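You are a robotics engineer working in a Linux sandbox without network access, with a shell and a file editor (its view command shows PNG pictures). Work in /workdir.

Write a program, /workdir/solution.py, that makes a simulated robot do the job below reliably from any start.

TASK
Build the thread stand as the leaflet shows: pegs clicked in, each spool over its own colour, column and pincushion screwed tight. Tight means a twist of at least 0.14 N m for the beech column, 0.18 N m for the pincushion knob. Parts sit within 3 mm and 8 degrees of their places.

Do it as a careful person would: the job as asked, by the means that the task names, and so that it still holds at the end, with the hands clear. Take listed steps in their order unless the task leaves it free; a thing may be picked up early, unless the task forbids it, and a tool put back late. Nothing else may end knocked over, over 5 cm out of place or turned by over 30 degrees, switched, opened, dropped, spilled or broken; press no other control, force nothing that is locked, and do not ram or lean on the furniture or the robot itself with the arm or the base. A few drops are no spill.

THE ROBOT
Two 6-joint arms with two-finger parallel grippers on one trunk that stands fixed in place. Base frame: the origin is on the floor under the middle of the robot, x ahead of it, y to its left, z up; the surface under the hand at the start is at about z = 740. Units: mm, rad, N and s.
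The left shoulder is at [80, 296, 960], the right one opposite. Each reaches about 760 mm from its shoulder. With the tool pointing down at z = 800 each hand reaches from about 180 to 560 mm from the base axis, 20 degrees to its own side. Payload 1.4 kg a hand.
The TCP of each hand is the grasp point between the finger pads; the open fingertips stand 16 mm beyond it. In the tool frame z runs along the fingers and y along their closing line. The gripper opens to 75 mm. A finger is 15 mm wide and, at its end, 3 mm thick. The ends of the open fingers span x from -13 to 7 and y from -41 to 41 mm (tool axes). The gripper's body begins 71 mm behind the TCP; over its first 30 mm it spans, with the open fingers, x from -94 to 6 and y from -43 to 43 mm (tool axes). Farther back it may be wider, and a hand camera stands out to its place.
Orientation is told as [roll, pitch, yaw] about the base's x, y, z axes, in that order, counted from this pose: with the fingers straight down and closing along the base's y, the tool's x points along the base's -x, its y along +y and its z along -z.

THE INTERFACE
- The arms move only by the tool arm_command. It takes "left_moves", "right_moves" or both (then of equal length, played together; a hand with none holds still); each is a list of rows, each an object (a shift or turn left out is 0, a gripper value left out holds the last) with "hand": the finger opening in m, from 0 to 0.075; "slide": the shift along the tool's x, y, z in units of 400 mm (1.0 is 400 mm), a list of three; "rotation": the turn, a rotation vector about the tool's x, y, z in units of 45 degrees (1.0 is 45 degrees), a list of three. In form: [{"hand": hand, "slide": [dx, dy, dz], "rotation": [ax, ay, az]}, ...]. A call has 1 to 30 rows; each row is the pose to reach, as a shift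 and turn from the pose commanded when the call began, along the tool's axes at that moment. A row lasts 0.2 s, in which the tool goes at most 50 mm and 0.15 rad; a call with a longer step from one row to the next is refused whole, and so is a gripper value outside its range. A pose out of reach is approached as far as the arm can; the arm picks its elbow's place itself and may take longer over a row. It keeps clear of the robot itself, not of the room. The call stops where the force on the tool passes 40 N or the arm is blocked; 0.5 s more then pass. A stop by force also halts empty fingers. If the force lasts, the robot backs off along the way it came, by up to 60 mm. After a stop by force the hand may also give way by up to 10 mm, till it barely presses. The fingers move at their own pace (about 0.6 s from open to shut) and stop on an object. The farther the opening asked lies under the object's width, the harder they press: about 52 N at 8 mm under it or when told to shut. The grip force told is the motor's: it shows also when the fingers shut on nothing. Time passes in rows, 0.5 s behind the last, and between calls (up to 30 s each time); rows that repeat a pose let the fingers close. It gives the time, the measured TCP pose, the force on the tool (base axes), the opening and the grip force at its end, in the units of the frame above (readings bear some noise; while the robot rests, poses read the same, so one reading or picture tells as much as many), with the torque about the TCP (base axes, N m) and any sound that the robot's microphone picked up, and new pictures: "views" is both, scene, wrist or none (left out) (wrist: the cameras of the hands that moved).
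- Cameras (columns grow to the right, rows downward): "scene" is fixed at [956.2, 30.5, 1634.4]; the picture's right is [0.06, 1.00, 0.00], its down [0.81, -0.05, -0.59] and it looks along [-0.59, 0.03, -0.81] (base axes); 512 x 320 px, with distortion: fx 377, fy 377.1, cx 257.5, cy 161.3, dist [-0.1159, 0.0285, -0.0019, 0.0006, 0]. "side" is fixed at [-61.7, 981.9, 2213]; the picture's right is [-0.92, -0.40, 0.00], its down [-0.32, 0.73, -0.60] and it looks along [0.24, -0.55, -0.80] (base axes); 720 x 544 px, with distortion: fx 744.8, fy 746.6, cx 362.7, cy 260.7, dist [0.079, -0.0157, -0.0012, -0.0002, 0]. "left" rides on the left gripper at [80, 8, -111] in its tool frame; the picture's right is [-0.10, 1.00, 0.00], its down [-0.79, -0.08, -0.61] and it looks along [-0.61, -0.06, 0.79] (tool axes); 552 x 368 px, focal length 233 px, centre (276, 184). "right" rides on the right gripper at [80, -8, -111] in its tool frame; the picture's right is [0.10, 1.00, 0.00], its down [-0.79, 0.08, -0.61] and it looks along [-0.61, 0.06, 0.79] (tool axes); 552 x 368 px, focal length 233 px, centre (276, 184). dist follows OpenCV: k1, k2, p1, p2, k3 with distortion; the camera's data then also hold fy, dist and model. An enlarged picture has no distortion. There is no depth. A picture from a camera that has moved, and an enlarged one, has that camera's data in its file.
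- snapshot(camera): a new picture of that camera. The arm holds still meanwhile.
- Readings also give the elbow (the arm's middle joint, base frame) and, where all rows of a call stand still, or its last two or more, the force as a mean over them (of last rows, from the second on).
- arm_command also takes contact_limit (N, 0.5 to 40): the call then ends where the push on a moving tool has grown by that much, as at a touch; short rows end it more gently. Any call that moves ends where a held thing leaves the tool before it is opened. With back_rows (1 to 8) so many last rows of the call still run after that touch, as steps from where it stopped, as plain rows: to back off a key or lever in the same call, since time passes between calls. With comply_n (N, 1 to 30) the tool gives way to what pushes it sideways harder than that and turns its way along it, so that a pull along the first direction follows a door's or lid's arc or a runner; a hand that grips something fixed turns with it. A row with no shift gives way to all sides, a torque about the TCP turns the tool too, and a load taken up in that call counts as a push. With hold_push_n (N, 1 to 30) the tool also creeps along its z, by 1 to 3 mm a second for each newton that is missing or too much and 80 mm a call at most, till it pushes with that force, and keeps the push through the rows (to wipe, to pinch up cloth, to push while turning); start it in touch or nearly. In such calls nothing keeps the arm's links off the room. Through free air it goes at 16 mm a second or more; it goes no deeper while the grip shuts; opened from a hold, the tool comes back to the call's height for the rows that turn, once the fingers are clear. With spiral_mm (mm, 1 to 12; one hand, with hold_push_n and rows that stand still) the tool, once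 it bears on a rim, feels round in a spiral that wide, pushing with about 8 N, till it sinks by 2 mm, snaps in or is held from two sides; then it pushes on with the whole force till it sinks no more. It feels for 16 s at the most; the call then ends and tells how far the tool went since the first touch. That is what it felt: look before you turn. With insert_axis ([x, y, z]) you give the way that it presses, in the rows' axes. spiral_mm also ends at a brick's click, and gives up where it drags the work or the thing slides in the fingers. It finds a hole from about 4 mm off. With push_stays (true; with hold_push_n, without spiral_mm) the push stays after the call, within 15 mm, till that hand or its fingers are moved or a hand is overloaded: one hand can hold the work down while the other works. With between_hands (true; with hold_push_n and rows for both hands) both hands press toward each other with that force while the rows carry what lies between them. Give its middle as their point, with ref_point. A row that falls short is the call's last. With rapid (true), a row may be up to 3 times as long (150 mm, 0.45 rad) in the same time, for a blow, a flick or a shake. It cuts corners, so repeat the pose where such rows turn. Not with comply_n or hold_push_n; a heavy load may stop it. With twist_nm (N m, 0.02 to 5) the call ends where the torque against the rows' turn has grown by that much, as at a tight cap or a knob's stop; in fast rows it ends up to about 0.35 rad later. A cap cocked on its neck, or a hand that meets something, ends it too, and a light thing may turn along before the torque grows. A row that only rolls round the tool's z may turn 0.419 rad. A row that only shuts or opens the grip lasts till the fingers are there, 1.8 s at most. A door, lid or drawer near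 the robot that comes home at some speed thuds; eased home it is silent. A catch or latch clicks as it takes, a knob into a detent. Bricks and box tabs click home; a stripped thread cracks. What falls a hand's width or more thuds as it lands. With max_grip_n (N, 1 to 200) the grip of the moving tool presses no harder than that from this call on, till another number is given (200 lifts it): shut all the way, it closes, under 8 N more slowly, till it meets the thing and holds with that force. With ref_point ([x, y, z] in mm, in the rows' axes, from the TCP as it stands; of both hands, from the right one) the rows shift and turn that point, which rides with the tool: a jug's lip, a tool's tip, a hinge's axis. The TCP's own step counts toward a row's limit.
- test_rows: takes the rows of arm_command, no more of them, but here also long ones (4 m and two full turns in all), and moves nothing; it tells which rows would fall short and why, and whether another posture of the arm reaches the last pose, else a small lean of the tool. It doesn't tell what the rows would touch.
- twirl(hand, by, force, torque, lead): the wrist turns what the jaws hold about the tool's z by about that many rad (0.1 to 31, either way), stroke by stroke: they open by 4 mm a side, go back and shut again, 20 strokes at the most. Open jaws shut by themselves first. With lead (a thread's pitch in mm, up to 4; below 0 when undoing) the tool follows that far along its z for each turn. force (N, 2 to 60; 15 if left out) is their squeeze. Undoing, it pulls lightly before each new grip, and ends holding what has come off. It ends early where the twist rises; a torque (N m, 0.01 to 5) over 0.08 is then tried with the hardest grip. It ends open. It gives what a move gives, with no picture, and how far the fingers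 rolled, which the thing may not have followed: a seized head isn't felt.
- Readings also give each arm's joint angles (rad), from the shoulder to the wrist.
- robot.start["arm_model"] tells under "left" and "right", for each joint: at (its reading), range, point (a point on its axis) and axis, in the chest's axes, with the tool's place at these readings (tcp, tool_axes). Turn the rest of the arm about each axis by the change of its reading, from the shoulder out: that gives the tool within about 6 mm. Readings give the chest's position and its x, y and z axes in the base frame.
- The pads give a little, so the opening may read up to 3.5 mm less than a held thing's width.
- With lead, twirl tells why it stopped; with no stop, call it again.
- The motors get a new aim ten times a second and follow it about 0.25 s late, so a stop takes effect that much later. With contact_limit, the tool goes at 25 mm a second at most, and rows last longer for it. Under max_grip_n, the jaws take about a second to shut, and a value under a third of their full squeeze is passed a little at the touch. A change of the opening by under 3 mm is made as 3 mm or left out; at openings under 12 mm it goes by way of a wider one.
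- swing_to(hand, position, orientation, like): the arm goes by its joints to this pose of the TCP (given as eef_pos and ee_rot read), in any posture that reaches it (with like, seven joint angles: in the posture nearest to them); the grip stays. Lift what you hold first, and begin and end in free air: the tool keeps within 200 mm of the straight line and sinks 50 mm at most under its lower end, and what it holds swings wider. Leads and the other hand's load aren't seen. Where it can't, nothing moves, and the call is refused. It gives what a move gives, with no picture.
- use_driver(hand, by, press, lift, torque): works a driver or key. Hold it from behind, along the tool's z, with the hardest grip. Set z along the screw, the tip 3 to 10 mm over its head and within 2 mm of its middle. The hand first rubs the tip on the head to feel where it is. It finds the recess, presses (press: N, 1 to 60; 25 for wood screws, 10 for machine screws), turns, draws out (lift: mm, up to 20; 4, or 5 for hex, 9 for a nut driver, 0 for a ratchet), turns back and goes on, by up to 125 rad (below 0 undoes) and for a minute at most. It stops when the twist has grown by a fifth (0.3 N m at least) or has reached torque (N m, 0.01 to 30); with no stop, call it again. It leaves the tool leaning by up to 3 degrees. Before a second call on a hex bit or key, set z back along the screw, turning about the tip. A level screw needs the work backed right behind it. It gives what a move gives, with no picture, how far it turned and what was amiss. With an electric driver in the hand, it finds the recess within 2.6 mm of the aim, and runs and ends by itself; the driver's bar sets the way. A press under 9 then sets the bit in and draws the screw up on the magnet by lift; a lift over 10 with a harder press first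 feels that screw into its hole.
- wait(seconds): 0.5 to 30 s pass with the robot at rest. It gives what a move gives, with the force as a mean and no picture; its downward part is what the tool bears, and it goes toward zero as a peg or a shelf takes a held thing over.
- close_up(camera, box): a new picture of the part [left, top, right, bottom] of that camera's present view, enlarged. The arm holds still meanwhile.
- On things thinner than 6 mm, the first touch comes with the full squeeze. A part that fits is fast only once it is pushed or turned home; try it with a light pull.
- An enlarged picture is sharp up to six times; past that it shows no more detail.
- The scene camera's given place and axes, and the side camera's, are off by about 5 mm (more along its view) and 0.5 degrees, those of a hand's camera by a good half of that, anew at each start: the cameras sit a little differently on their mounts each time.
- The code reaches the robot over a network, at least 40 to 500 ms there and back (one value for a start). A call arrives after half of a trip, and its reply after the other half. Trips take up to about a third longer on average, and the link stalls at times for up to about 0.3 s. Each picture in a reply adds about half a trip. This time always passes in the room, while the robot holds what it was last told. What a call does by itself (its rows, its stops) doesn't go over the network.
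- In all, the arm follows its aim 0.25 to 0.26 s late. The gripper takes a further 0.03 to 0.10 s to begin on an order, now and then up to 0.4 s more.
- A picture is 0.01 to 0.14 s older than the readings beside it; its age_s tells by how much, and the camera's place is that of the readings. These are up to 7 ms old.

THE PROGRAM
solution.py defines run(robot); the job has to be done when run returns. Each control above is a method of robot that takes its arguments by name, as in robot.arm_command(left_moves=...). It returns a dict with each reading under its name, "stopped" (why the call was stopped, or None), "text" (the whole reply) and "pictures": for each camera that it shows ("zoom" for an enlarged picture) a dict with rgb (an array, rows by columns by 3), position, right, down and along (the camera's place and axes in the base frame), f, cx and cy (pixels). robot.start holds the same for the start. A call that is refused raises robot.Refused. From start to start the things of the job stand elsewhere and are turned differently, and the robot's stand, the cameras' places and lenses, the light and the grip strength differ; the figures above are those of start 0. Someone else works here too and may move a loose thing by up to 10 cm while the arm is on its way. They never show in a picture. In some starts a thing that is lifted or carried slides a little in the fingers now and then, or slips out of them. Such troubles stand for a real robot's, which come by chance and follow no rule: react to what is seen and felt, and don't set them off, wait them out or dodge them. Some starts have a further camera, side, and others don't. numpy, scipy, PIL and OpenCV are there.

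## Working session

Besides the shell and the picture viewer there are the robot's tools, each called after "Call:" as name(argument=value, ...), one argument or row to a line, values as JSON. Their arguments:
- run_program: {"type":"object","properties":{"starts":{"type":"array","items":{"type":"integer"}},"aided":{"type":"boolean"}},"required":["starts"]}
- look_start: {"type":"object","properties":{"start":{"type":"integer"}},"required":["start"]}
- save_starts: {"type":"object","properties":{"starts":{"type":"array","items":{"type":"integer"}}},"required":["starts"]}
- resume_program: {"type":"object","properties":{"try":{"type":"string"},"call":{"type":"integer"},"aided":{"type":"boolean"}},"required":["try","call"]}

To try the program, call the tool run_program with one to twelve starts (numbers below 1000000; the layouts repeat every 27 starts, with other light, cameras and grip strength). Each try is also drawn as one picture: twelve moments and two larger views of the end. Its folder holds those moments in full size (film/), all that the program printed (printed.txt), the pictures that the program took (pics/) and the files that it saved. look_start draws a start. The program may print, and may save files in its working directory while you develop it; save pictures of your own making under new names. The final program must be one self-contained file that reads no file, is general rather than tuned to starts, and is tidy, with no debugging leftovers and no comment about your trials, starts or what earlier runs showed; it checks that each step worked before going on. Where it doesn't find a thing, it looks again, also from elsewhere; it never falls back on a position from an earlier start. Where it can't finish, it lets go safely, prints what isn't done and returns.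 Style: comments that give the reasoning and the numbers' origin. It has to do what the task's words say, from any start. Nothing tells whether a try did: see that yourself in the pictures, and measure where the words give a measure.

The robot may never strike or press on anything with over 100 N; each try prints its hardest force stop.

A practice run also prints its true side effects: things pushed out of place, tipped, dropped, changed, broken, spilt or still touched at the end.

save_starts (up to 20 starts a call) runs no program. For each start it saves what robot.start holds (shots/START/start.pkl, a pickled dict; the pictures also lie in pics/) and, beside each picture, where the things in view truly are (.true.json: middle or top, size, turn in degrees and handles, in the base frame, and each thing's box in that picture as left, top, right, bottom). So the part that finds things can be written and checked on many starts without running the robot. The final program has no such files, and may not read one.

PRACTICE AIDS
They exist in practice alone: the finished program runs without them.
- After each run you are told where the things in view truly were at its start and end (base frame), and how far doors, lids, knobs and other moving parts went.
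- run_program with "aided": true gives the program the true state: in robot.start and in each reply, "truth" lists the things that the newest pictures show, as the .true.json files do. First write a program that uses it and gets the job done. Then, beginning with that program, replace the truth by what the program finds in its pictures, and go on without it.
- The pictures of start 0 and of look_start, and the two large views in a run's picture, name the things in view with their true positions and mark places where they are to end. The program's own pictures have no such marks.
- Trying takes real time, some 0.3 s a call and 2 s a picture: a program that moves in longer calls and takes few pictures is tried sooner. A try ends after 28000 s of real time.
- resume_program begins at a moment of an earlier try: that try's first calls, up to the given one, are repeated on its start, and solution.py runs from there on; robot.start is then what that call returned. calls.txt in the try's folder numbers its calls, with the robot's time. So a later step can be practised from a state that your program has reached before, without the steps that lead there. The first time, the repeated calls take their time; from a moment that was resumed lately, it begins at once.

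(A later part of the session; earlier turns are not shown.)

View /workdir/v/m.png

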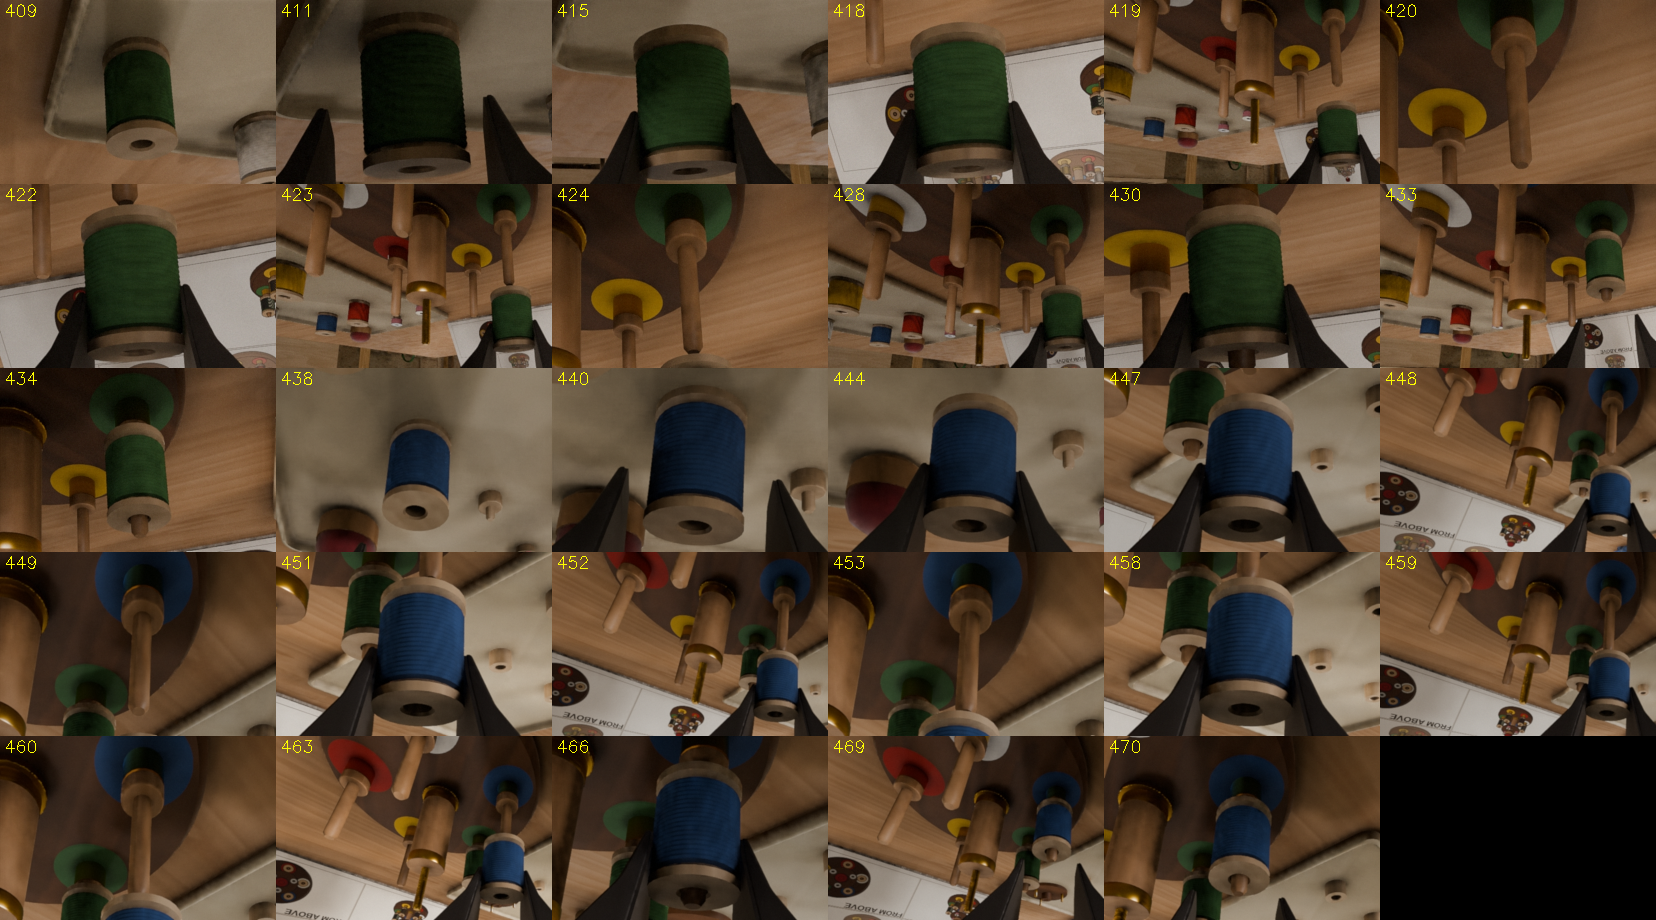

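```bash
cd /workdir && ls && cat pc.py && cat runs/033_start119/printed.txt && wc -l runs/033_start119/calls.txt && ls runs/033_start119/film runs/033_start119/pics | head -60
```

```text
a1.py
a10.py
a11.py
a12.py
a2.py
a3.py
a4.py
a5.py
a6.py
a7.py
a8.py
a9.py
b1.py
b2.py
ba.py
build.py
cal12.py
det.py
e.py
ed.py
f1.py
f2.py
g1.py
g10.py
g11.py
g12.py
g13.py
g14.py
g15.py
g2.py
g3.py
g4.py
g5.py
g6.py
g7.py
g8.py
g9.py
geo.py
i1.py
i2.py
k1.py
k10.py
k11.py
k12.py
k13.py
k14.py
k15.py
k2.py
k3.py
k4.py
k5.py
k6.py
k7.py
k8.py
k9.py
l1.py
l2.py
l3.py
l4.py
lib.py
lib_old.py
m1.txt
m2.txt
mock.py
mos.py
o1.py
off.py
pc.py
pics
runs
s5.py
s6.py
shots
solution.py
solution_033.py
src
src_019
src_021
src_024
src_026
src_028
src_029
src_030
src_031
src_032
src_033
st.py
start0
t1.py
t10.py
t11.py
t12.py
t13.py
t14.py
t15.py
t16.py
t17.py
t18.py
t19.py
t2.py
t20.py
t21.py
t3.py
t4.py
t5.py
t6.py
t7.py
t8.py
t9.py
tile.py
tr.py
v
vw.py
"""pc.py RUN from to [cols scale]: tiles the run's own pictures between two call numbers"""
import sys,glob,cv2,numpy as np,os
run,a,b=sys.argv[1],int(sys.argv[2]),int(sys.argv[3]); cols=int(sys.argv[4]) if len(sys.argv)>4 else 6; sc=float(sys.argv[5]) if len(sys.argv)>5 else .5
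P=sorted((int(os.path.basename(p).split('_')[0]),p) for p in glob.glob(f'runs/{run}/pics/*zoom.png')); I=[]
for n,p in P:
    if a<=n<=b:
        im=cv2.resize(cv2.imread(p),None,fx=sc,fy=sc,interpolation=cv2.INTER_AREA); im=cv2.resize(im,(int(552*sc),int(368*sc))); cv2.putText(im,str(n),(4,16),0,.55,(0,255,255),1); I.append(im)
I+=[0*I[0]]*(-len(I)%cols)
cv2.imwrite('v/m.png',np.vstack([np.hstack(I[k:k+cols]) for k in range(0,len(I),cols)]))
The column is tight at 0.46 N m after 4.1 turns.
The column is on.
The peg is on.
The peg is on.
The peg is on.
The peg is on.
The peg is on.
The green spool is on.
The blue spool is on.
The yellow spool isn't where it was expected; looking for it.
Setback: the yellow spool has turned up elsewhere.
The yellow spool is on.
The red spool is on.
The white spool is on.
The shelf is on.
The bobbin is on.
The bobbin is on.
The bobbin is on.
The pincushion is tight at 0.58 N m after 6.1 turns.
The pincushion is on.
The thread stand is built.
871 runs/033_start119/calls.txt
runs/033_start119/film:
00_0s.png
01_56s.png
02_98s.png
03_168s.png
04_330s.png
05_515s.png
06_719s.png
07_990s.png
08_1222s.png
09_1515s.png
10_1772s.png
11_2131s.png

runs/033_start119/pics:
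000_left.json
000_left.png
000_right.json
000_right.png
000_scene.json
000_scene.png
000_side.json
000_side.png
008_zoom.json
008_zoom.png
011_zoom.json
011_zoom.png
012_zoom.json
012_zoom.png
015_zoom.json
015_zoom.png
016_zoom.json
016_zoom.png
019_zoom.json
019_zoom.png
020_zoom.json
020_zoom.png
022_zoom.json
022_zoom.png
024_zoom.json
024_zoom.png
025_zoom.json
025_zoom.png
028_zoom.json
028_zoom.png
030_zoom.json
030_zoom.png
033_zoom.json
033_zoom.png
036_zoom.json
036_zoom.png
038_zoom.json
038_zoom.png
041_zoom.json
041_zoom.png
044_zoom.json
044_zoom.png
047_zoom.json
047_zoom.png
050_zoom.json
```

```bash
cd /workdir && cat src/p9*.py && cat src/p8*.py
```

```text
# ---------------------------------------------------------------------------------------- the job

EASY = 5.0          # a transfer that costs more than this is worth turning the base for
SKEW = 0.035        # the shelf is left turned by no more than this: a quarter of the 8 degrees allowed
PAYLOAD = 13.7      # a hand may bear 1.4 kg
PATIENCE = 14       # the steps that may pass without a part being finished


def leaflet(bench):
    """All seats in the leaflet's order. The heights are those of the faces that the parts come to rest on."""
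    colours = bench.discs or list(HUES)
    column = Seat(COLUMN, bench.base, 3.3 * Z)
    pegs = [Seat(PEG, bench.base, socket + 1.3 * Z) for socket in SOCKETS]
    spools = [Seat(SPOOL, peg, 19 * Z, colour) for peg, colour in zip(pegs, colours)]
    # In the leaflet's view from above, one of the shelf's pins is opposite the red spool.
    shelf = Seat(SHELF, column, 70.6 * Z, yaw=np.pi + 2 * np.pi / 5 * colours.index("red"))
    bobbins = [Seat(BOBBIN, shelf, pin + 6.9 * Z) for pin in SHELF_PINS]
    return [column, *pegs, *spools, shelf, *bobbins, Seat(CUSHION, column, 92.6 * Z)]


def helpful_turn(bench, seats, options, present):
    """The least turn of the base that makes a seat easy, or else the one that helps most; None if none helps."""
    pose, best = bench.base.pose, (present - 2, None)
    for angle in np.arange(0.3, 2 * np.pi, 0.3):
        bench.base.pose = pose @ about(Z, -angle)
        found = transfers(bench, seats, options)
        if found and found[0][0] < best[0] - 0.3:
            best = (found[0][0], angle)
        if best[1] and best[0] < EASY - 2:
            break
    bench.base.pose = pose
    return best[1]


def vacancies(bench, thing):
    """The flat places that are free for a part. The one where it has fallen over is among them."""
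    radius, solids = thing.kind.shape.radius, bench.solids(thing)
    places = [place for place, size in bench.vacant
              if size > radius - 6 and gap(place[None] + 5 * Z, solids) > radius + 10]
    if thing.host:
        return places
    return [place for place in places if norm(place - thing.place) > 30] if thing.upright else [thing.ground, *places]


def stop_over(bench, seats, options):
    """Stands a part that can't go straight to its seat on the vacant place from which it goes on best.

    A part that can't be stood up either is laid down anew, in a way that is handier.
    """
    ways = []
    for lying in (True,) if seats[0].kind is PEG else (False, True):
        for thing in {hold.thing for hold in options if not (lying and hold.thing.upright)}:
            for place in vacancies(bench, thing):
                cost, hold = cheapest([hold for hold in options if hold.thing is thing],
                                      lambda hold: rate_rests(bench, hold.arm, thing, hold.grasp, place, lying))
                if hold and lying:                   # a hand that leans far is at ease 550 mm from its shoulder
                    ways.append((cost + abs(norm((place - hold.arm.mount[:3, 3])[:2]) - 550) / 50, hold, place, lying))
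                elif hold:
                    onward = transfers(bench, seats, holds(bench, [Thing(thing.kind, shift(place), thing.colour)]))
                    ways.append((cost + (onward[0][0] if onward else 20), hold, place, lying))
        if ways:
            break
    else:
        raise Setback(f"no way is found to bring the {seats[0]} to its place")
    _, hold, place, lying = min(ways, key=lambda way: way[0])
    note("stop over", hold.thing, hold.arm.side, hold.lean, place, lying)  #dev
    if not hold.arm.held:
        pick(bench, hold)
        bench.gauge(hold.arm)
    rest_on(bench, hold.arm, place, lying)


def finish(bench, seat):
    """Makes sure that a part which has been put on is home, and tight if it is screwed."""
    if seat.kind.twist:
        screw(bench, seat)
    if excess(bench, bench.working, seat) >= HOME:
        if seat.kind.twist:
            raise Setback(f"the {seat} is tight but not down")
        press_home(bench, seat)
    else:
        seat.done = True
        print(f"The {seat} is on.")


def advance(bench, seats):
    """Takes one step towards filling the open seats of the kind that comes first."""
    kind = next(seat.kind for seat in seats if not seat.done)
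    shelf = next(seat for seat in seats if seat.kind is SHELF)
    seats = [seat for seat in seats if seat.kind is kind and not seat.done]
    for seat in seats:
        if seat.part:
            return finish(bench, seat)
    if kind is CUSHION and abs(shelf.skew) > SKEW and not bench.working.held:
        note("true up", np.degrees(shelf.skew))  #dev
        return true_up(bench, shelf)
    things = [thing for thing in bench.things if any(seat.takes(thing) for seat in seats)]
    options = holds(bench, things)
    if not options:                                      # what no hand can take may only have looked like the part
        bench.things = [thing for thing in bench.things if thing not in things]
        return hunt(bench, kind, seats[0].colour)
    # A part that has to be held at more than 45 degrees is first stood up; a peg can't stand.
    direct = [hold for hold in options if kind is PEG or hold.grasp[2, 2] < -0.7]
    found = transfers(bench, seats, direct)
    note("PLAN", kind.name, now(), [(round(cost, 1), hold.arm.side, hold.lean and round(np.degrees(hold.lean))) for cost, hold, _ in found])  #dev
    easy = [one for one in found if one[0] < EASY]
    if direct and not easy and kind in (PEG, SPOOL) and bench.heft < PAYLOAD:
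        angle = helpful_turn(bench, seats, direct, found[0][0] if found else np.inf)
        if angle:
            note("turn base", angle)  #dev
            return turn_base(bench, next(thing for thing in bench.things if thing.kind is COLUMN), angle)
    if not found:
        return stop_over(bench, seats, options)
    _, hold, seat = easy[-1] if easy else found[0]        # the hardest first, while it has few neighbours
    if not hold.arm.held:
        pick(bench, hold)
    put(bench, hold.arm, seat)


def recover(bench):
    """After a setback: takes the working hand up into free air, and searches for what it has lost.

    A part with which nothing works out is put back, to be taken in another way.
    """
    arm = bench.working
    if arm is None:
        return
    bench.mishaps.append(bench.approached)
    arm.relax()
    lost = arm.held if arm.held and arm.opening < arm.held.kind.width / 2 else None
    if lost:
        lost.attach(None)
        arm.held = None
    withdraw(bench, arm)
    if lost:
        miss(bench, lost)
    if arm.held and len(bench.mishaps) % 6 == 0:
        bench.mishaps += [arm.source] * 2
        set_down(bench, arm, arm.source)


def persist(bench, step, finished):
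    """Repeats a step, with a recovery after each setback, till finished() holds. Tells whether it came to that."""
    patience, shaken, bench.mishaps = PATIENCE, False, []
    while patience > 0 and not finished():
        try:
            if shaken:
                shaken = False
                recover(bench)
            step()
            patience -= 1
        except (Setback, bench.Refused, ValueError) as setback:      # the last comes of a fit that degenerates
            print(f"Setback: {setback}.")
            note("SETBACK", setback, now())  #dev
            patience, shaken = patience - getattr(setback, "weight", 1), True
    return finished()


def clear_away(bench):
    """Puts back what is still held and takes both hands away from the stand."""
    for arm in sorted(bench.arms, key=lambda arm: arm is not bench.working):
        withdraw(bench, arm)
        if arm.held:
            set_down(bench, arm, arm.source)
        bench.park(arm)
    bench.clear = True


def run(robot):
    robot = spy(robot)  #dev
    bench = Bench(robot)
    watch(bench)  #dev
    ready = persist(bench, lambda: survey(bench), lambda: bench.surveyed)
    seats = leaflet(bench)
    for count in range(1, len(seats) + 1):
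        ready = ready and persist(bench, lambda: advance(bench, seats),
                                  lambda: sum(seat.done for seat in seats) >= count)
        ready = ready and not enough(bench, seats)  #dev
    persist(bench, lambda: clear_away(bench), lambda: bench.clear)
    left = [str(seat) for seat in seats if not seat.done]
    print("Not done: " + ", ".join(left) + "." if left else "The thread stand is built.")
    note("END", now())  #dev


# ---------------------------------------------------------------------------------------- taking and leaving

def shut(arm, kind):
    """Closes the fingers, and tells whether they have a part of this kind between them."""
    arm.relax(0)
    note("   shut", kind.name, arm.opening)  #dev
    return abs(arm.opening + 1.3 - kind.width) < 2.2          # the pads give by 1.3 mm


def over(pose, thing):
    """The tool's pose straight above this one at which the fingertips are clear of a thing."""
    lowest = carry(pose, finger_points(thing.kind.width))[:, 2].min()
    return shift(max(thing.solids()[:, 4].max() + 14 - lowest, 0) * Z) @ pose


def leave(arm, part):
    """Opens the fingers round a part and draws them up."""
    arm.relax(part.kind.width + RELEASE_PLAY)
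    if arm.held:
        arm.held = None
        part.attach(None)
    arm.line(over(arm.pose, part))


def miss(bench, thing):
    """A part isn't where it was thought to be: forgets it and searches for it."""
    print(f"The {thing} isn't where it was expected; looking for it.")
    bench.things.remove(thing)
    hunt(bench, thing.kind, thing.colour, thing.middle)
    raise Setback(f"the {thing} has turned up elsewhere")


def pick(bench, hold):
    """Takes a loose part. It is sighted from just above, and once more between the open fingers."""
    arm, thing, kind = hold.arm, hold.thing, hold.thing.kind
    for attempt in range(4):
        own, cost = rate_picks(bench, arm, thing, hold.lean)
        cost += bool(attempt) * norm(difference(thing.pose @ own, arm.pose)[:, 3:], axis=1)
        if np.isinf(cost.min()):
            raise Setback(f"the {thing} can't be taken as planned")
        grip = own[cost.argmin()]
        step = difference(over(thing.pose @ grip, thing), arm.pose)
        if attempt and norm(step[:2]) < 6 and norm(step[3:]) < 0.12:
            break
        bench.approach(arm, over(thing.pose @ grip, thing), kind.width + PICK_PLAY)
        if not bench.spot(arm, thing, 20):
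            miss(bench, thing)
    arm.line(thing.pose @ grip, 9)
    note("   down", err(arm, thing.pose @ grip))  #dev
    if not bench.spot(arm, thing, 4):
        arm.line(over(arm.pose, thing))
        miss(bench, thing)
    target = carry(thing.pose @ grip, pad(hold.lean)[None])[0]
    arm.aim(pad(hold.lean), target, 2.0, slack=2.0, kicks=4)
    note("   aimed", err(arm, thing.pose @ grip))  #dev
    if arm.locate(pad(hold.lean))[2] > target[2] + 8 or not shut(arm, kind):     # a tray's rim may stop a finger
        thing.failed.append(arm.pose[:3, 1])
        arm.relax(kind.width + PICK_PLAY)
        arm.line(over(arm.pose, thing))
        raise Setback(f"the fingers didn't get the {thing}")
    if kind is not BOBBIN and not (kind in (PEG, COLUMN) and thing.upright):        # those may stand on holders
        bench.vacant.append((thing.ground, kind.shape.radius))
    # The fingers draw the part into their middle, and square to them.
    grasp = upended(kind, inv(arm.pose) @ thing.pose)
    grasp = about(np.cross(Y, grasp[:3, 2]), grasp[1, 2]) @ grasp
    grasp[1, 3] = 0
    arm.held, arm.source = thing, arm.pose
    thing.host, thing.own, thing.slots, thing.failed = arm, grasp, None, []
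    arm.line(shift(30 * Z) @ arm.pose, 8)


def set_down(bench, arm, tool):
    """Lets go of the held part at a pose of the tool at which it touches the ground."""
    bench.approach(arm, shift(30 * Z) @ tool)
    arm.line(tool, 6, free=False)
    arm.lower(4)
    leave(arm, arm.held)


def rest_on(bench, arm, place, lying):
    """Stands or lays the held part on a vacant place."""
    part = arm.held
    tools, cost = rate_rests(bench, arm, part, part.own, place, lying)
    if np.isinf(cost.min()):
        raise Setback(f"the {part} can't be set down")
    set_down(bench, arm, tools[cost.argmin()])
    if not lying:
        part.pose = shift(place) @ about(Z, yaw_of(part.pose))
    if not bench.spot(arm, part, 25):
        miss(bench, part)


# ---------------------------------------------------------------------------------------- putting parts on

def watch_base(bench, arm, radius=10.0):
    """Measures the base from where the hand is. If it has been moved, finds it, and the step is planned anew."""
    if not bench.spot_base(arm, radius):
        print("The base isn't where it was expected; looking for it.")
        withdraw(bench, arm)
        find_base(bench, arm)
        raise Setback("the base has been found again")


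def sight_mouth(bench, arm, seat):
    """Where a seat's mouth is, as this hand's camera sees it now.

    Pegs and shelf have play, so a seat on one of them is measured on that part itself. If it doesn't show,
    it is checked from elsewhere. After that the base has to do, as the held part may just be hiding it.
    """
    watch_base(bench, arm)
    if seat.host.kind in (PEG, SHELF) and bench.inspect(arm, seat.host) is None and not seat.doubted:
        seat.doubted, seat.under.done = True, False
        withdraw(bench, arm)
        find_base(bench, arm)
        raise Setback(f"the {seat.host} doesn't show in its place")
    return carry(seat.pose, seat.kind.lead * Z[None])[0]


def hover(arm, mouth, height):
    """The tool's pose that has the held part upright and ready to be lowered onto a mouth."""
    return arm.poised(shift(mouth) @ about(Z, yaw_of(arm.held.pose)) @ inv(arm.held.own), height)


def line_up(bench, arm, seat, offset):
    """Brings the held part, upright, about 7 mm over the mouth of its seat. Returns where the mouth is.

    Only a small last correction is trusted without another look, and only if the elbow has kept still.
    """
    part = arm.held
    for _ in range(10):
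        bench.gauge(arm)
        foot = part.own[:3, 3]
        mouth = sight_mouth(bench, arm, seat) + arm.pose[:3, :2] @ offset * (1, 1, 0)
        q, aside = arm.solve(foot, mouth), arm.aside(foot, mouth)
        note("   line_up aside %.1f tilt %.1f height %.1f" % (aside, np.degrees(tilt_of(arm.tool(q) @ part.own)), part.place[2] - mouth[2]))  #dev
        if aside > 6 or tilt_of(arm.tool(q) @ part.own) > 0.035 or not 3 < part.place[2] - mouth[2] < 13:
            arm.line(hover(arm, mouth, 8), 6)
            continue
        arm.aim(foot, mouth, 0.5, height=7, slack=3.5)
        note("   aimed", 260 * (arm.solve(foot, mouth) - arm.q)[[PITCH, YAW]], "%.0f" % (1e3 * (arm.q - q)[ELBOW]))  #dev
        if aside < 2.5 and arm.aside(foot, mouth) < 1.2 and abs(arm.q - q)[ELBOW] < 0.03:
            return mouth
    raise Setback(f"the {part} can't be lined up with its seat")


def enter(arm, mouth):
    """Lowers the held part onto a mouth and coaxes it in with 4 N. Tells whether it has sunk in.

    The chamfers draw it in from 2 mm off, and it then sinks by 3 mm or more. The camera may misjudge the
    depth by 2 mm, but not what the coaxing adds to it; so that counts twice.
    """
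    part = arm.held
    arm.lower(part.place[2] - mouth[2] + min(part.kind.lead / 2.2, 8))
    note("   lowered", part.place - mouth, arm.force)  #dev
    depth = first = mouth[2] - part.place[2]
    if depth < 4.5:
        arm.press(4, part.own[:3, 3], wiggle=1.0)
        note("   coaxed", part.place - mouth, arm.force)  #dev
        depth = mouth[2] - part.place[2]
    if 2 * depth - first > 3.3:
        return True
    # It stands on the rim. That tells its height, and so how far it is along the camera's line of sight.
    ray = part.place - arm.locate(arm.lens[:3, 3])
    part.pose = shift(ray * depth / ray[2]) @ part.pose
    return False


def click_in(bench, arm, seat, mouth):
    """Presses a peg harder and harder till its catch is heard to snap, or its collar is seen to be down."""
    peg = arm.held
    for force in range(8, 33, 3):                    # push fits take 5 to about 25 N
        try:
            arm.press(force, peg.own[:3, 3])
        except Setback:
            if not snapped(arm):
                raise
        note("   pressed", force, peg.place - mouth, arm.force, snapped(arm))  #dev
        if snapped(arm):
            return True
        if norm((peg.place - mouth)[:2]) > 6:        # it is on the rim after all, and swings in the fingers
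            break
    arm.relax()
    bench.gauge(arm)
    depth = sight_mouth(bench, arm, seat) - peg.place
    note("   no snap", depth)  #dev
    return depth[2] > PEG.lead - 2.5 and norm(depth[:2]) < 3


def snapped(arm):
    return "snap" in arm.heard or "click" in arm.heard


def slide_on(bench, arm, seat):
    """Takes a part that has found its pin down along it, to just above its seat.

    Tells whether it has got half way, and hasn't merely given way in the fingers.
    """
    part, kind, floor = arm.held, seat.kind, seat.pose[2, 3]
    goal = shift([*(part.place + seat.pose[:3, 3])[:2] / 2, floor + kind.drop - 1]) @ about(Z, yaw_of(part.pose))
    if part.place[2] > goal[2, 3] + 2:
        arm.line(goal @ inv(part.own), 6, free=False)
    note("   slid", part.place - seat.pose[:3, 3], arm.force)  #dev
    if part.place[2] > goal[2, 3] + 4:
        arm.press(4, part.own[:3, 3], wiggle=1.0)
        note("   coaxed", part.place - seat.pose[:3, 3], arm.force)  #dev
    bench.gauge(arm)
    return part.place[2] < floor + (kind.lead + kind.drop) / 2 and tilt_of(part.pose) < 0.2


def put(bench, arm, seat):
    """Puts the held part on its seat and lets go of it."""
    part, kind = arm.held, seat.kind
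    bench.use(arm)
    bench.gauge(arm)
    mischief(bench, arm, seat)  #dev
    tools, cost = rate_places(bench, arm, kind, part.own, seat.pose)
    if np.isinf(cost.min()):
        raise Setback(f"the {part} can't be put on as it is held")
    bench.approach(arm, arm.poised(shift(kind.lead * Z) @ tools[cost.argmin()], 20))
    # The camera is least sure along its line of sight, so later tries feel along the tool's x first.
    for offset in ((0, 0), (0, 0), (0, 0), (1.5, 0), (-1.5, 0), (0, 1.3), (0, -1.3), (3, 0), (-3, 0)):
        mouth, arm.heard = line_up(bench, arm, seat, offset), ""
        if enter(arm, mouth):
            watch_base(bench, arm)
            if click_in(bench, arm, seat, mouth) if kind is PEG else slide_on(bench, arm, seat):
                break
        note("   MISSED", offset)  #dev
        arm.line(shift((mouth[2] + 14 - part.place[2]) * Z) @ arm.pose, 6, free=False)
    else:
        raise Setback(f"the {part} doesn't go on")
    yaw = kind.least_turn(yaw_of(inv(seat.pose) @ part.pose))
    seat.part, arm.held, part.host, part.own, part.home = part, None, seat.host, seat.own @ about(Z, yaw), seat.own
    leave(arm, part)


def excess(bench, arm, seat):
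    """How far a part stands above its seat. If it shows there from no side, the seat is open again."""
    part, heights = seat.part, []
    for yaw in (None, 0.8, -0.8):
        if yaw:
            bench.face(arm, part.middle, 230, yaw, 0.4)
        watch_base(bench, arm, 15)
        if seat.host.kind is SHELF:                  # it may have spun
            bench.inspect(arm, seat.host)
        height = bench.inspect(arm, part, seat.kind.lead)
        note("   excess", height)  #dev
        if height is not None:
            heights.append(height)
            if height < HOME:
                break
    if not heights:
        seat.part = None
        miss(bench, part)
    return heights[-1]


def reach_for(bench, arm, part, lean, yaw):
    """Takes the open fingers down round a mounted part."""
    bench.approach(arm, over(shift(part.place) @ grips(part.kind, lean, yaw), part), part.kind.width + RELEASE_PLAY)
    for attempt in range(6):
        watch_base(bench, arm, 15)
        goal = shift(part.place + part.kind.drop / 2 * Z) @ grips(part.kind, lean, yaw)
        step = difference(goal, arm.pose)
        if norm(step[:2]) > 4 and attempt % 2 == 0:
            arm.line(shift(-step[2] * Z) @ goal)
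            continue
        arm.line(goal, 9, free=False)
        note("   reached", err(arm, goal))  #dev
        if arm.locate(pad(lean))[2] < carry(goal, pad(lean)[None])[0, 2] + 10:
            return
        arm.line(shift(14 * Z) @ arm.pose, 6, free=False)         # a fingertip has landed on the part
    raise Setback(f"the fingers don't get down round the {part}")


def press_home(bench, seat):
    """Takes a part that has stuck on its way down, and presses it on."""
    part = seat.part
    arm, lean, yaw = best_grip(bench, part)
    reach_for(bench, arm, part, lean, yaw)
    if shut(arm, part.kind):
        arm.press(25 if part.kind is PEG else 8, pad(lean), wiggle=1.0)
    leave(arm, part)


# ---------------------------------------------------------------------------------------- turning

def wind(arm, part, grip, since, until, push):
    """Turns a gripped part clockwise from one angle to another, counted from the tool's pose grip, pressing it down."""
    axis, angles = shift(part.place), since + (until - since) * ease(int((until - since) / 0.09) + 2)
    arm.bear_along(arm.joints(axis @ about(Z, -angles) @ inv(axis) @ grip), push, (inv(grip) @ axis)[:3, 3])
    note("   piece", err(arm, axis @ about(Z, -until) @ inv(axis) @ grip), state(arm))  #dev


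def turning(bench, part):
    """Turns a mounted part clockwise, stroke after stroke. Yields the arm and the angle every half radian."""
    kind = part.kind
    arm, lean, first, last = best_stroke(bench, part)
    note("   strokes", arm.side, np.degrees([lean, first, last]))  #dev
    marks = np.linspace(0, first - last, max(1, round((first - last) / 0.5)) + 1)
    reach_for(bench, arm, part, lean, first)
    while shut(arm, kind):
        grip = arm.pose
        for since, until in zip(marks, marks[1:]):
            wind(arm, part, grip, since, until, 7.0)
            yield arm, until - since
        arm.relax(kind.width + RELEASE_PLAY)
        watch_base(bench, arm, 20)
        yaws = last + (first - last) * ease(int((first - last) / 0.09) + 2)
        arm.glide(arm.joints(shift(part.place + kind.drop / 2 * Z) @ grips(kind, lean, yaws)))
    raise Setback(f"the fingers didn't get the {part}")


def screw(bench, seat):
    """Screws a part down till the twist is well past what counts as tight.

    The torque that is read holds about 0.15 N m of the joints' friction, and some noise. So it is counted from
    what it reads while the part runs freely, and what it shows beyond tight is added up from piece to piece.
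    """
    part, turned, idle, surplus = seat.part, 0.0, [0.15] * 3, 0.0
    for arm, angle in turning(bench, part):
        turned += angle
        twist = arm.moment[2] - np.median(idle)
        surplus = max(surplus + twist / part.kind.twist - 1.15, 0)
        if surplus > 1.5 or turned > 60:             # the longer of the two threads has six turns
            break
        if not surplus:
            idle.append(arm.moment[2])
    note("   screwed", turned, twist, "crack" in arm.heard)  #dev
    leave(arm, part)
    if turned > 60:
        raise Setback(f"the {part} doesn't get tight")
    print(f"The {part} is tight at {twist:.2f} N m after {turned / (2 * np.pi):.1f} turns.")


def turn_base(bench, column, angle):
    """Turns the base clockwise by its column, which only tightens that further; by one stroke at most.

    The fingers would slip on the column before the base slid under its whole weight. So the hand bears
    a part of that, and a larger one the next time if the base hasn't followed.
    """
    arm, lean, first, last = best_stroke(bench, column)
    angle, before = min(angle, first - last), bench.base.pose
    note("   stroke", arm.side, np.degrees([lean, first, last]))  #dev
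    reach_for(bench, arm, column, lean, (first + last + angle) / 2)
    if not shut(arm, COLUMN):
        raise Setback("the fingers didn't get the column")
    wind(arm, column, arm.pose, 0, angle, -bench.heft)
    arm.press(3, pad(lean))
    note("   set down", state(arm))  #dev
    bench.base.slots = None
    leave(arm, column)
    withdraw(bench, arm)
    find_base(bench, arm)
    note("   turned", angle, yaw_of(inv(bench.base.pose) @ before), bench.heft)  #dev
    if yaw_of(inv(bench.base.pose) @ before) < angle / 2:
        bench.heft += 2.5


def true_up(bench, seat):
    """Turns the shelf, which spins freely on the column, till its pins stand as the leaflet shows them."""
    shelf = seat.part
    arm, lean, yaw = best_grip(bench, shelf, -seat.skew)
    reach_for(bench, arm, shelf, lean, yaw)
    if shut(arm, SHELF):
        watch_base(bench, arm)
        bench.inspect(arm, shelf)
        axis = shift(shelf.place)
        turns = axis @ about(Z, -seat.skew * ease(8)) @ inv(axis)
        arm.glide(arm.joints(turns @ arm.pose), free=False)
        shelf.pose = turns[-1] @ shelf.pose
    leave(arm, shelf)
    watch_base(bench, arm)
    bench.inspect(arm, shelf)
    note("   trued", np.degrees(seat.skew))  #dev


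def withdraw(bench, arm):
    """Takes a hand, with what it holds, straight up till it is higher than the stand."""
    if arm.gripping and not arm.held:
        arm.relax(arm.opening + RELEASE_PLAY)
    lowest = carry(arm.pose, bench.bulk(arm, arm.WIDEST))[:, 2].min()
    if lowest < bench.top + 15:
        arm.line(shift((bench.top + 20 - lowest) * Z) @ arm.pose, free=False)
```

```bash
cd /workdir && python3 pc.py 033_start119 468 560 6 0.5 && sed -n 465,520p runs/033_start119/calls.txt | cut -c1-200
```

```text
465 1179.5 s arm_command
466 1186.5 s arm_command
467 1188.1 s arm_command
468 1188.6 s close_up
469 1192.1 s arm_command
470 1192.6 s close_up
471 1194.8 s arm_command
472 1198.0 s arm_command
473 1198.5 s close_up
474 1204.3 s arm_command
475 1204.8 s close_up
476 1205.7 s close_up
477 1206.8 s close_up
478 1209.8 s arm_command
479 1210.2 s close_up
480 1211.1 s close_up
481 1212.2 s close_up
482 1214.2 s arm_command
483 1215.7 s arm_command
484 1217.3 s arm_command
485 1218.9 s arm_command
486 1220.5 s arm_command
487 1222.1 s arm_command
488 1222.6 s close_up
489 1223.4 s close_up
490 1224.5 s close_up
491 1226.4 s arm_command
492 1228.0 s arm_command
493 1229.6 s arm_command
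494 1232.0 s arm_command
495 1232.5 s close_up
496 1237.0 s arm_command
497 1237.5 s close_up
498 1239.6 s arm_command
499 1242.6 s arm_command
500 1243.1 s close_up
501 1244.3 s close_up
502 1251.1 s arm_command
503 1251.6 s close_up
504 1255.2 s arm_command
505 1255.7 s close_up
506 1257.8 s arm_command
507 1261.0 s arm_command
508 1261.5 s close_up
509 1268.3 s arm_command
510 1268.8 s close_up
511 1269.7 s close_up
512 1270.8 s close_up
513 1273.8 s arm_command
514 1274.2 s close_up
515 1275.1 s close_up
516 1276.2 s close_up
517 1278.1 s arm_command
518 1279.7 s arm_command
519 1281.3 s arm_command
520 1282.9 s arm_command
```

View /workdir/v/m.png

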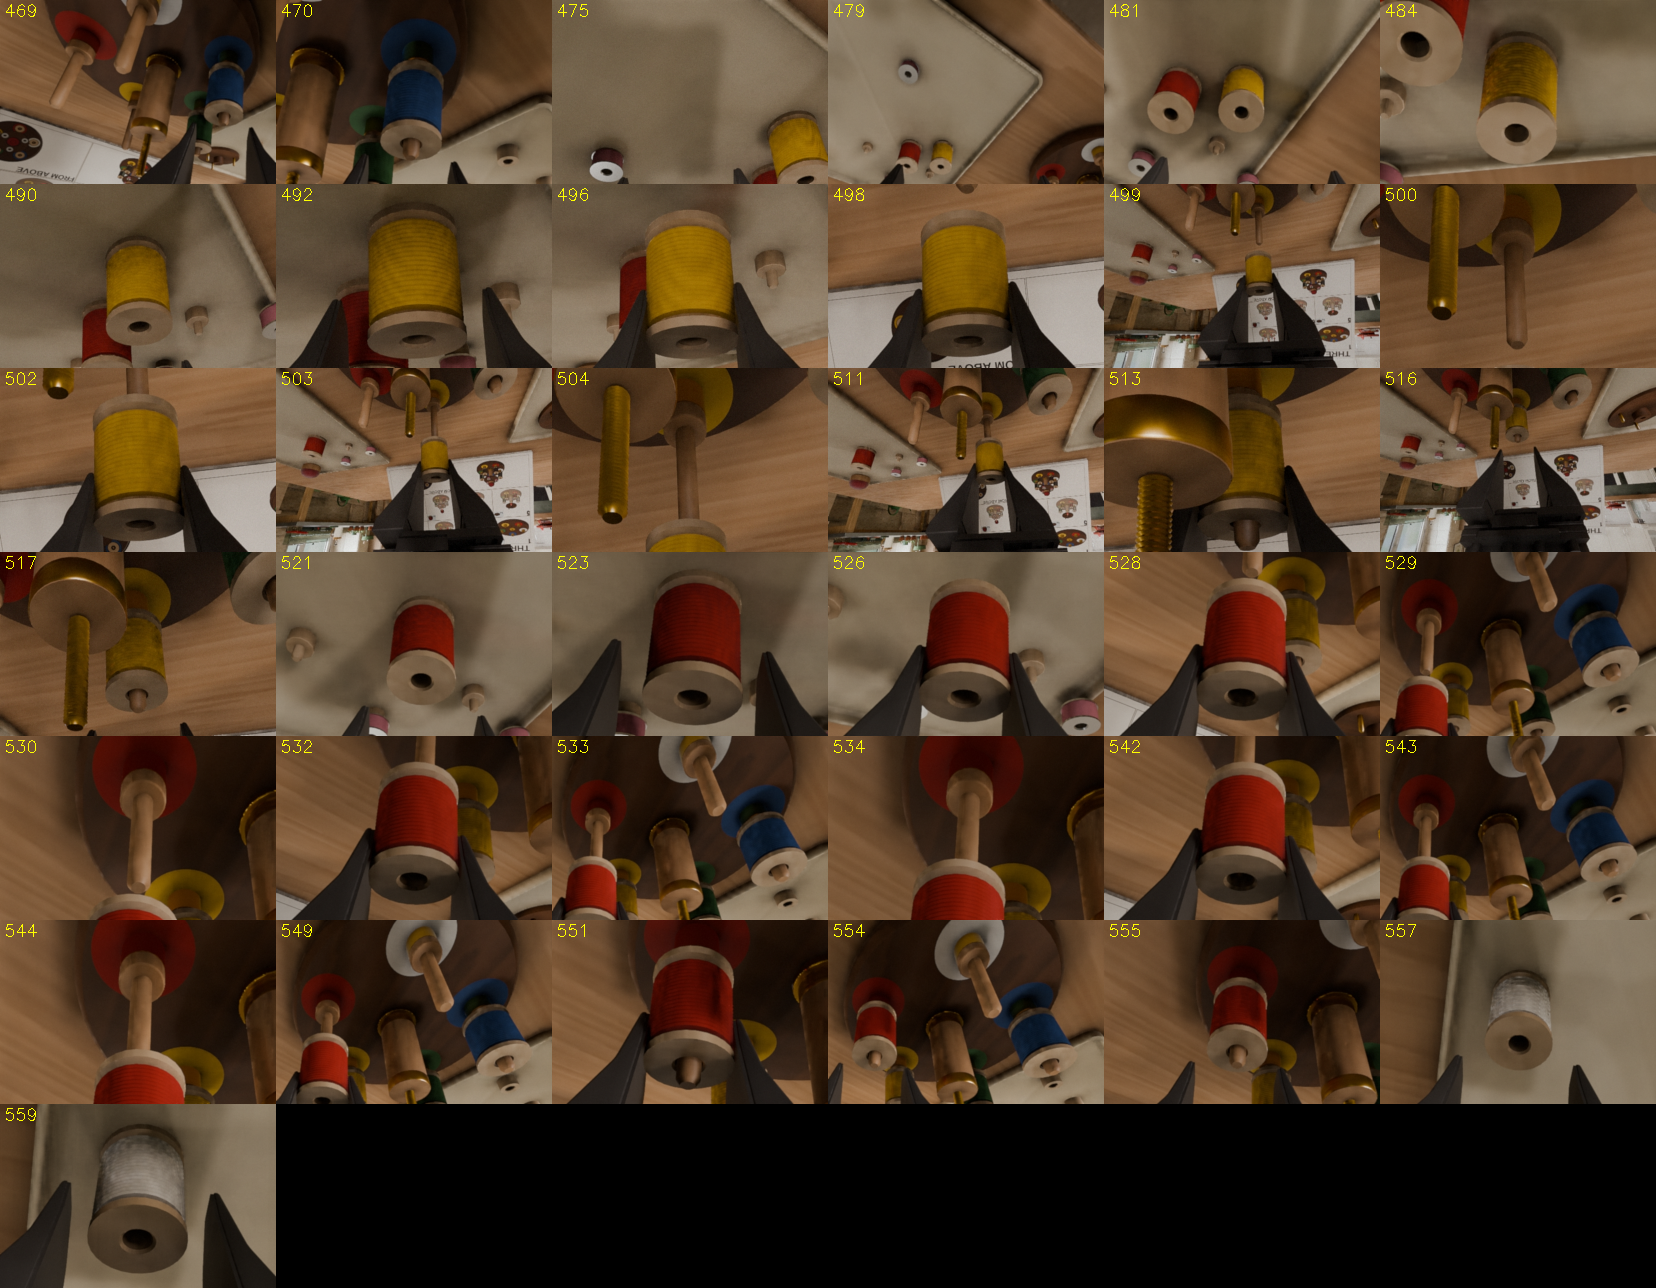

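```bash
cd /workdir && python3 pc.py 033_start119 560 690 7 0.45; ls runs/033_start119/pics | tail -3
```

```text
930_zoom.png
931_zoom.json
931_zoom.png
```

View /workdir/v/m.png

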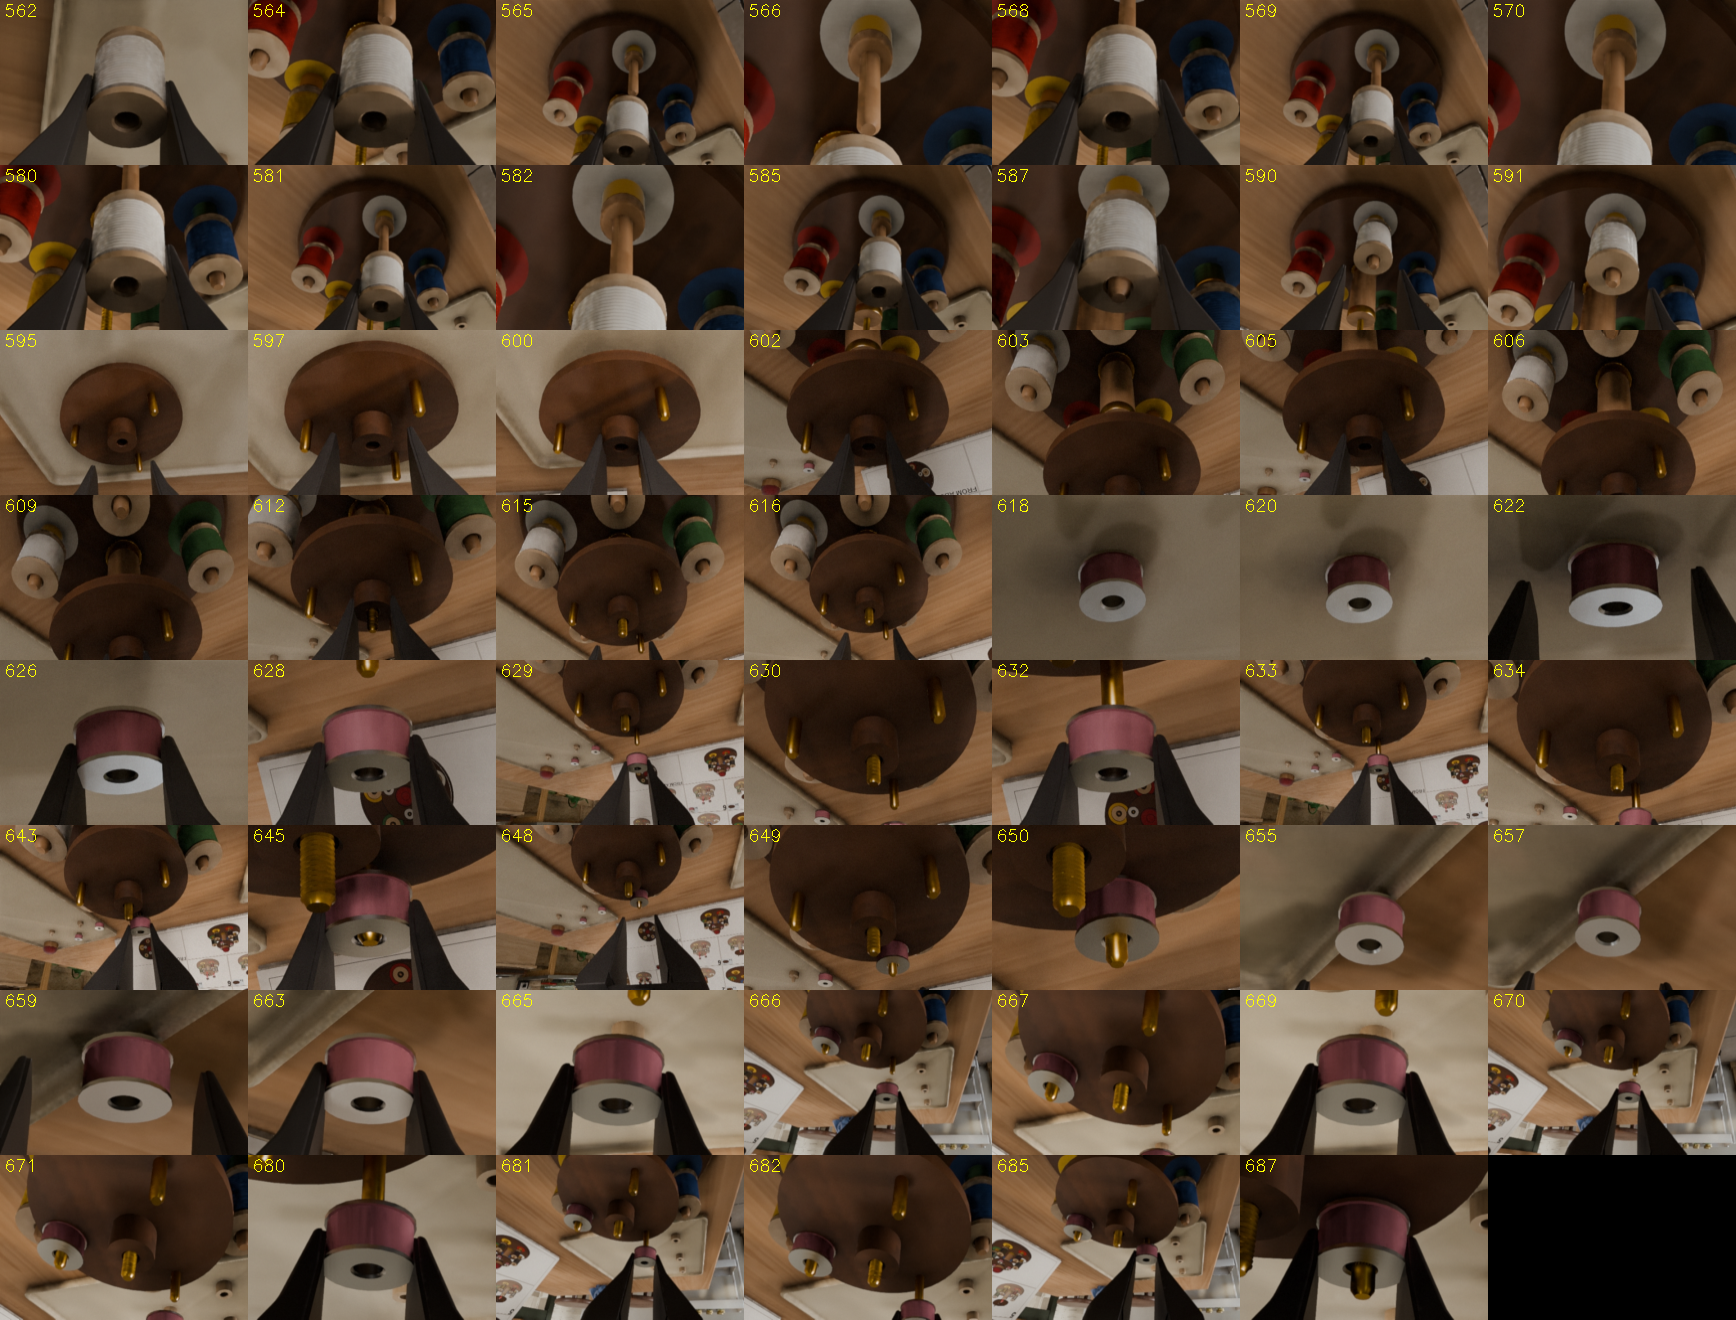

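```bash
cd /workdir && python3 pc.py 033_start119 688 940 9 0.37
```

```text
(no output)
```

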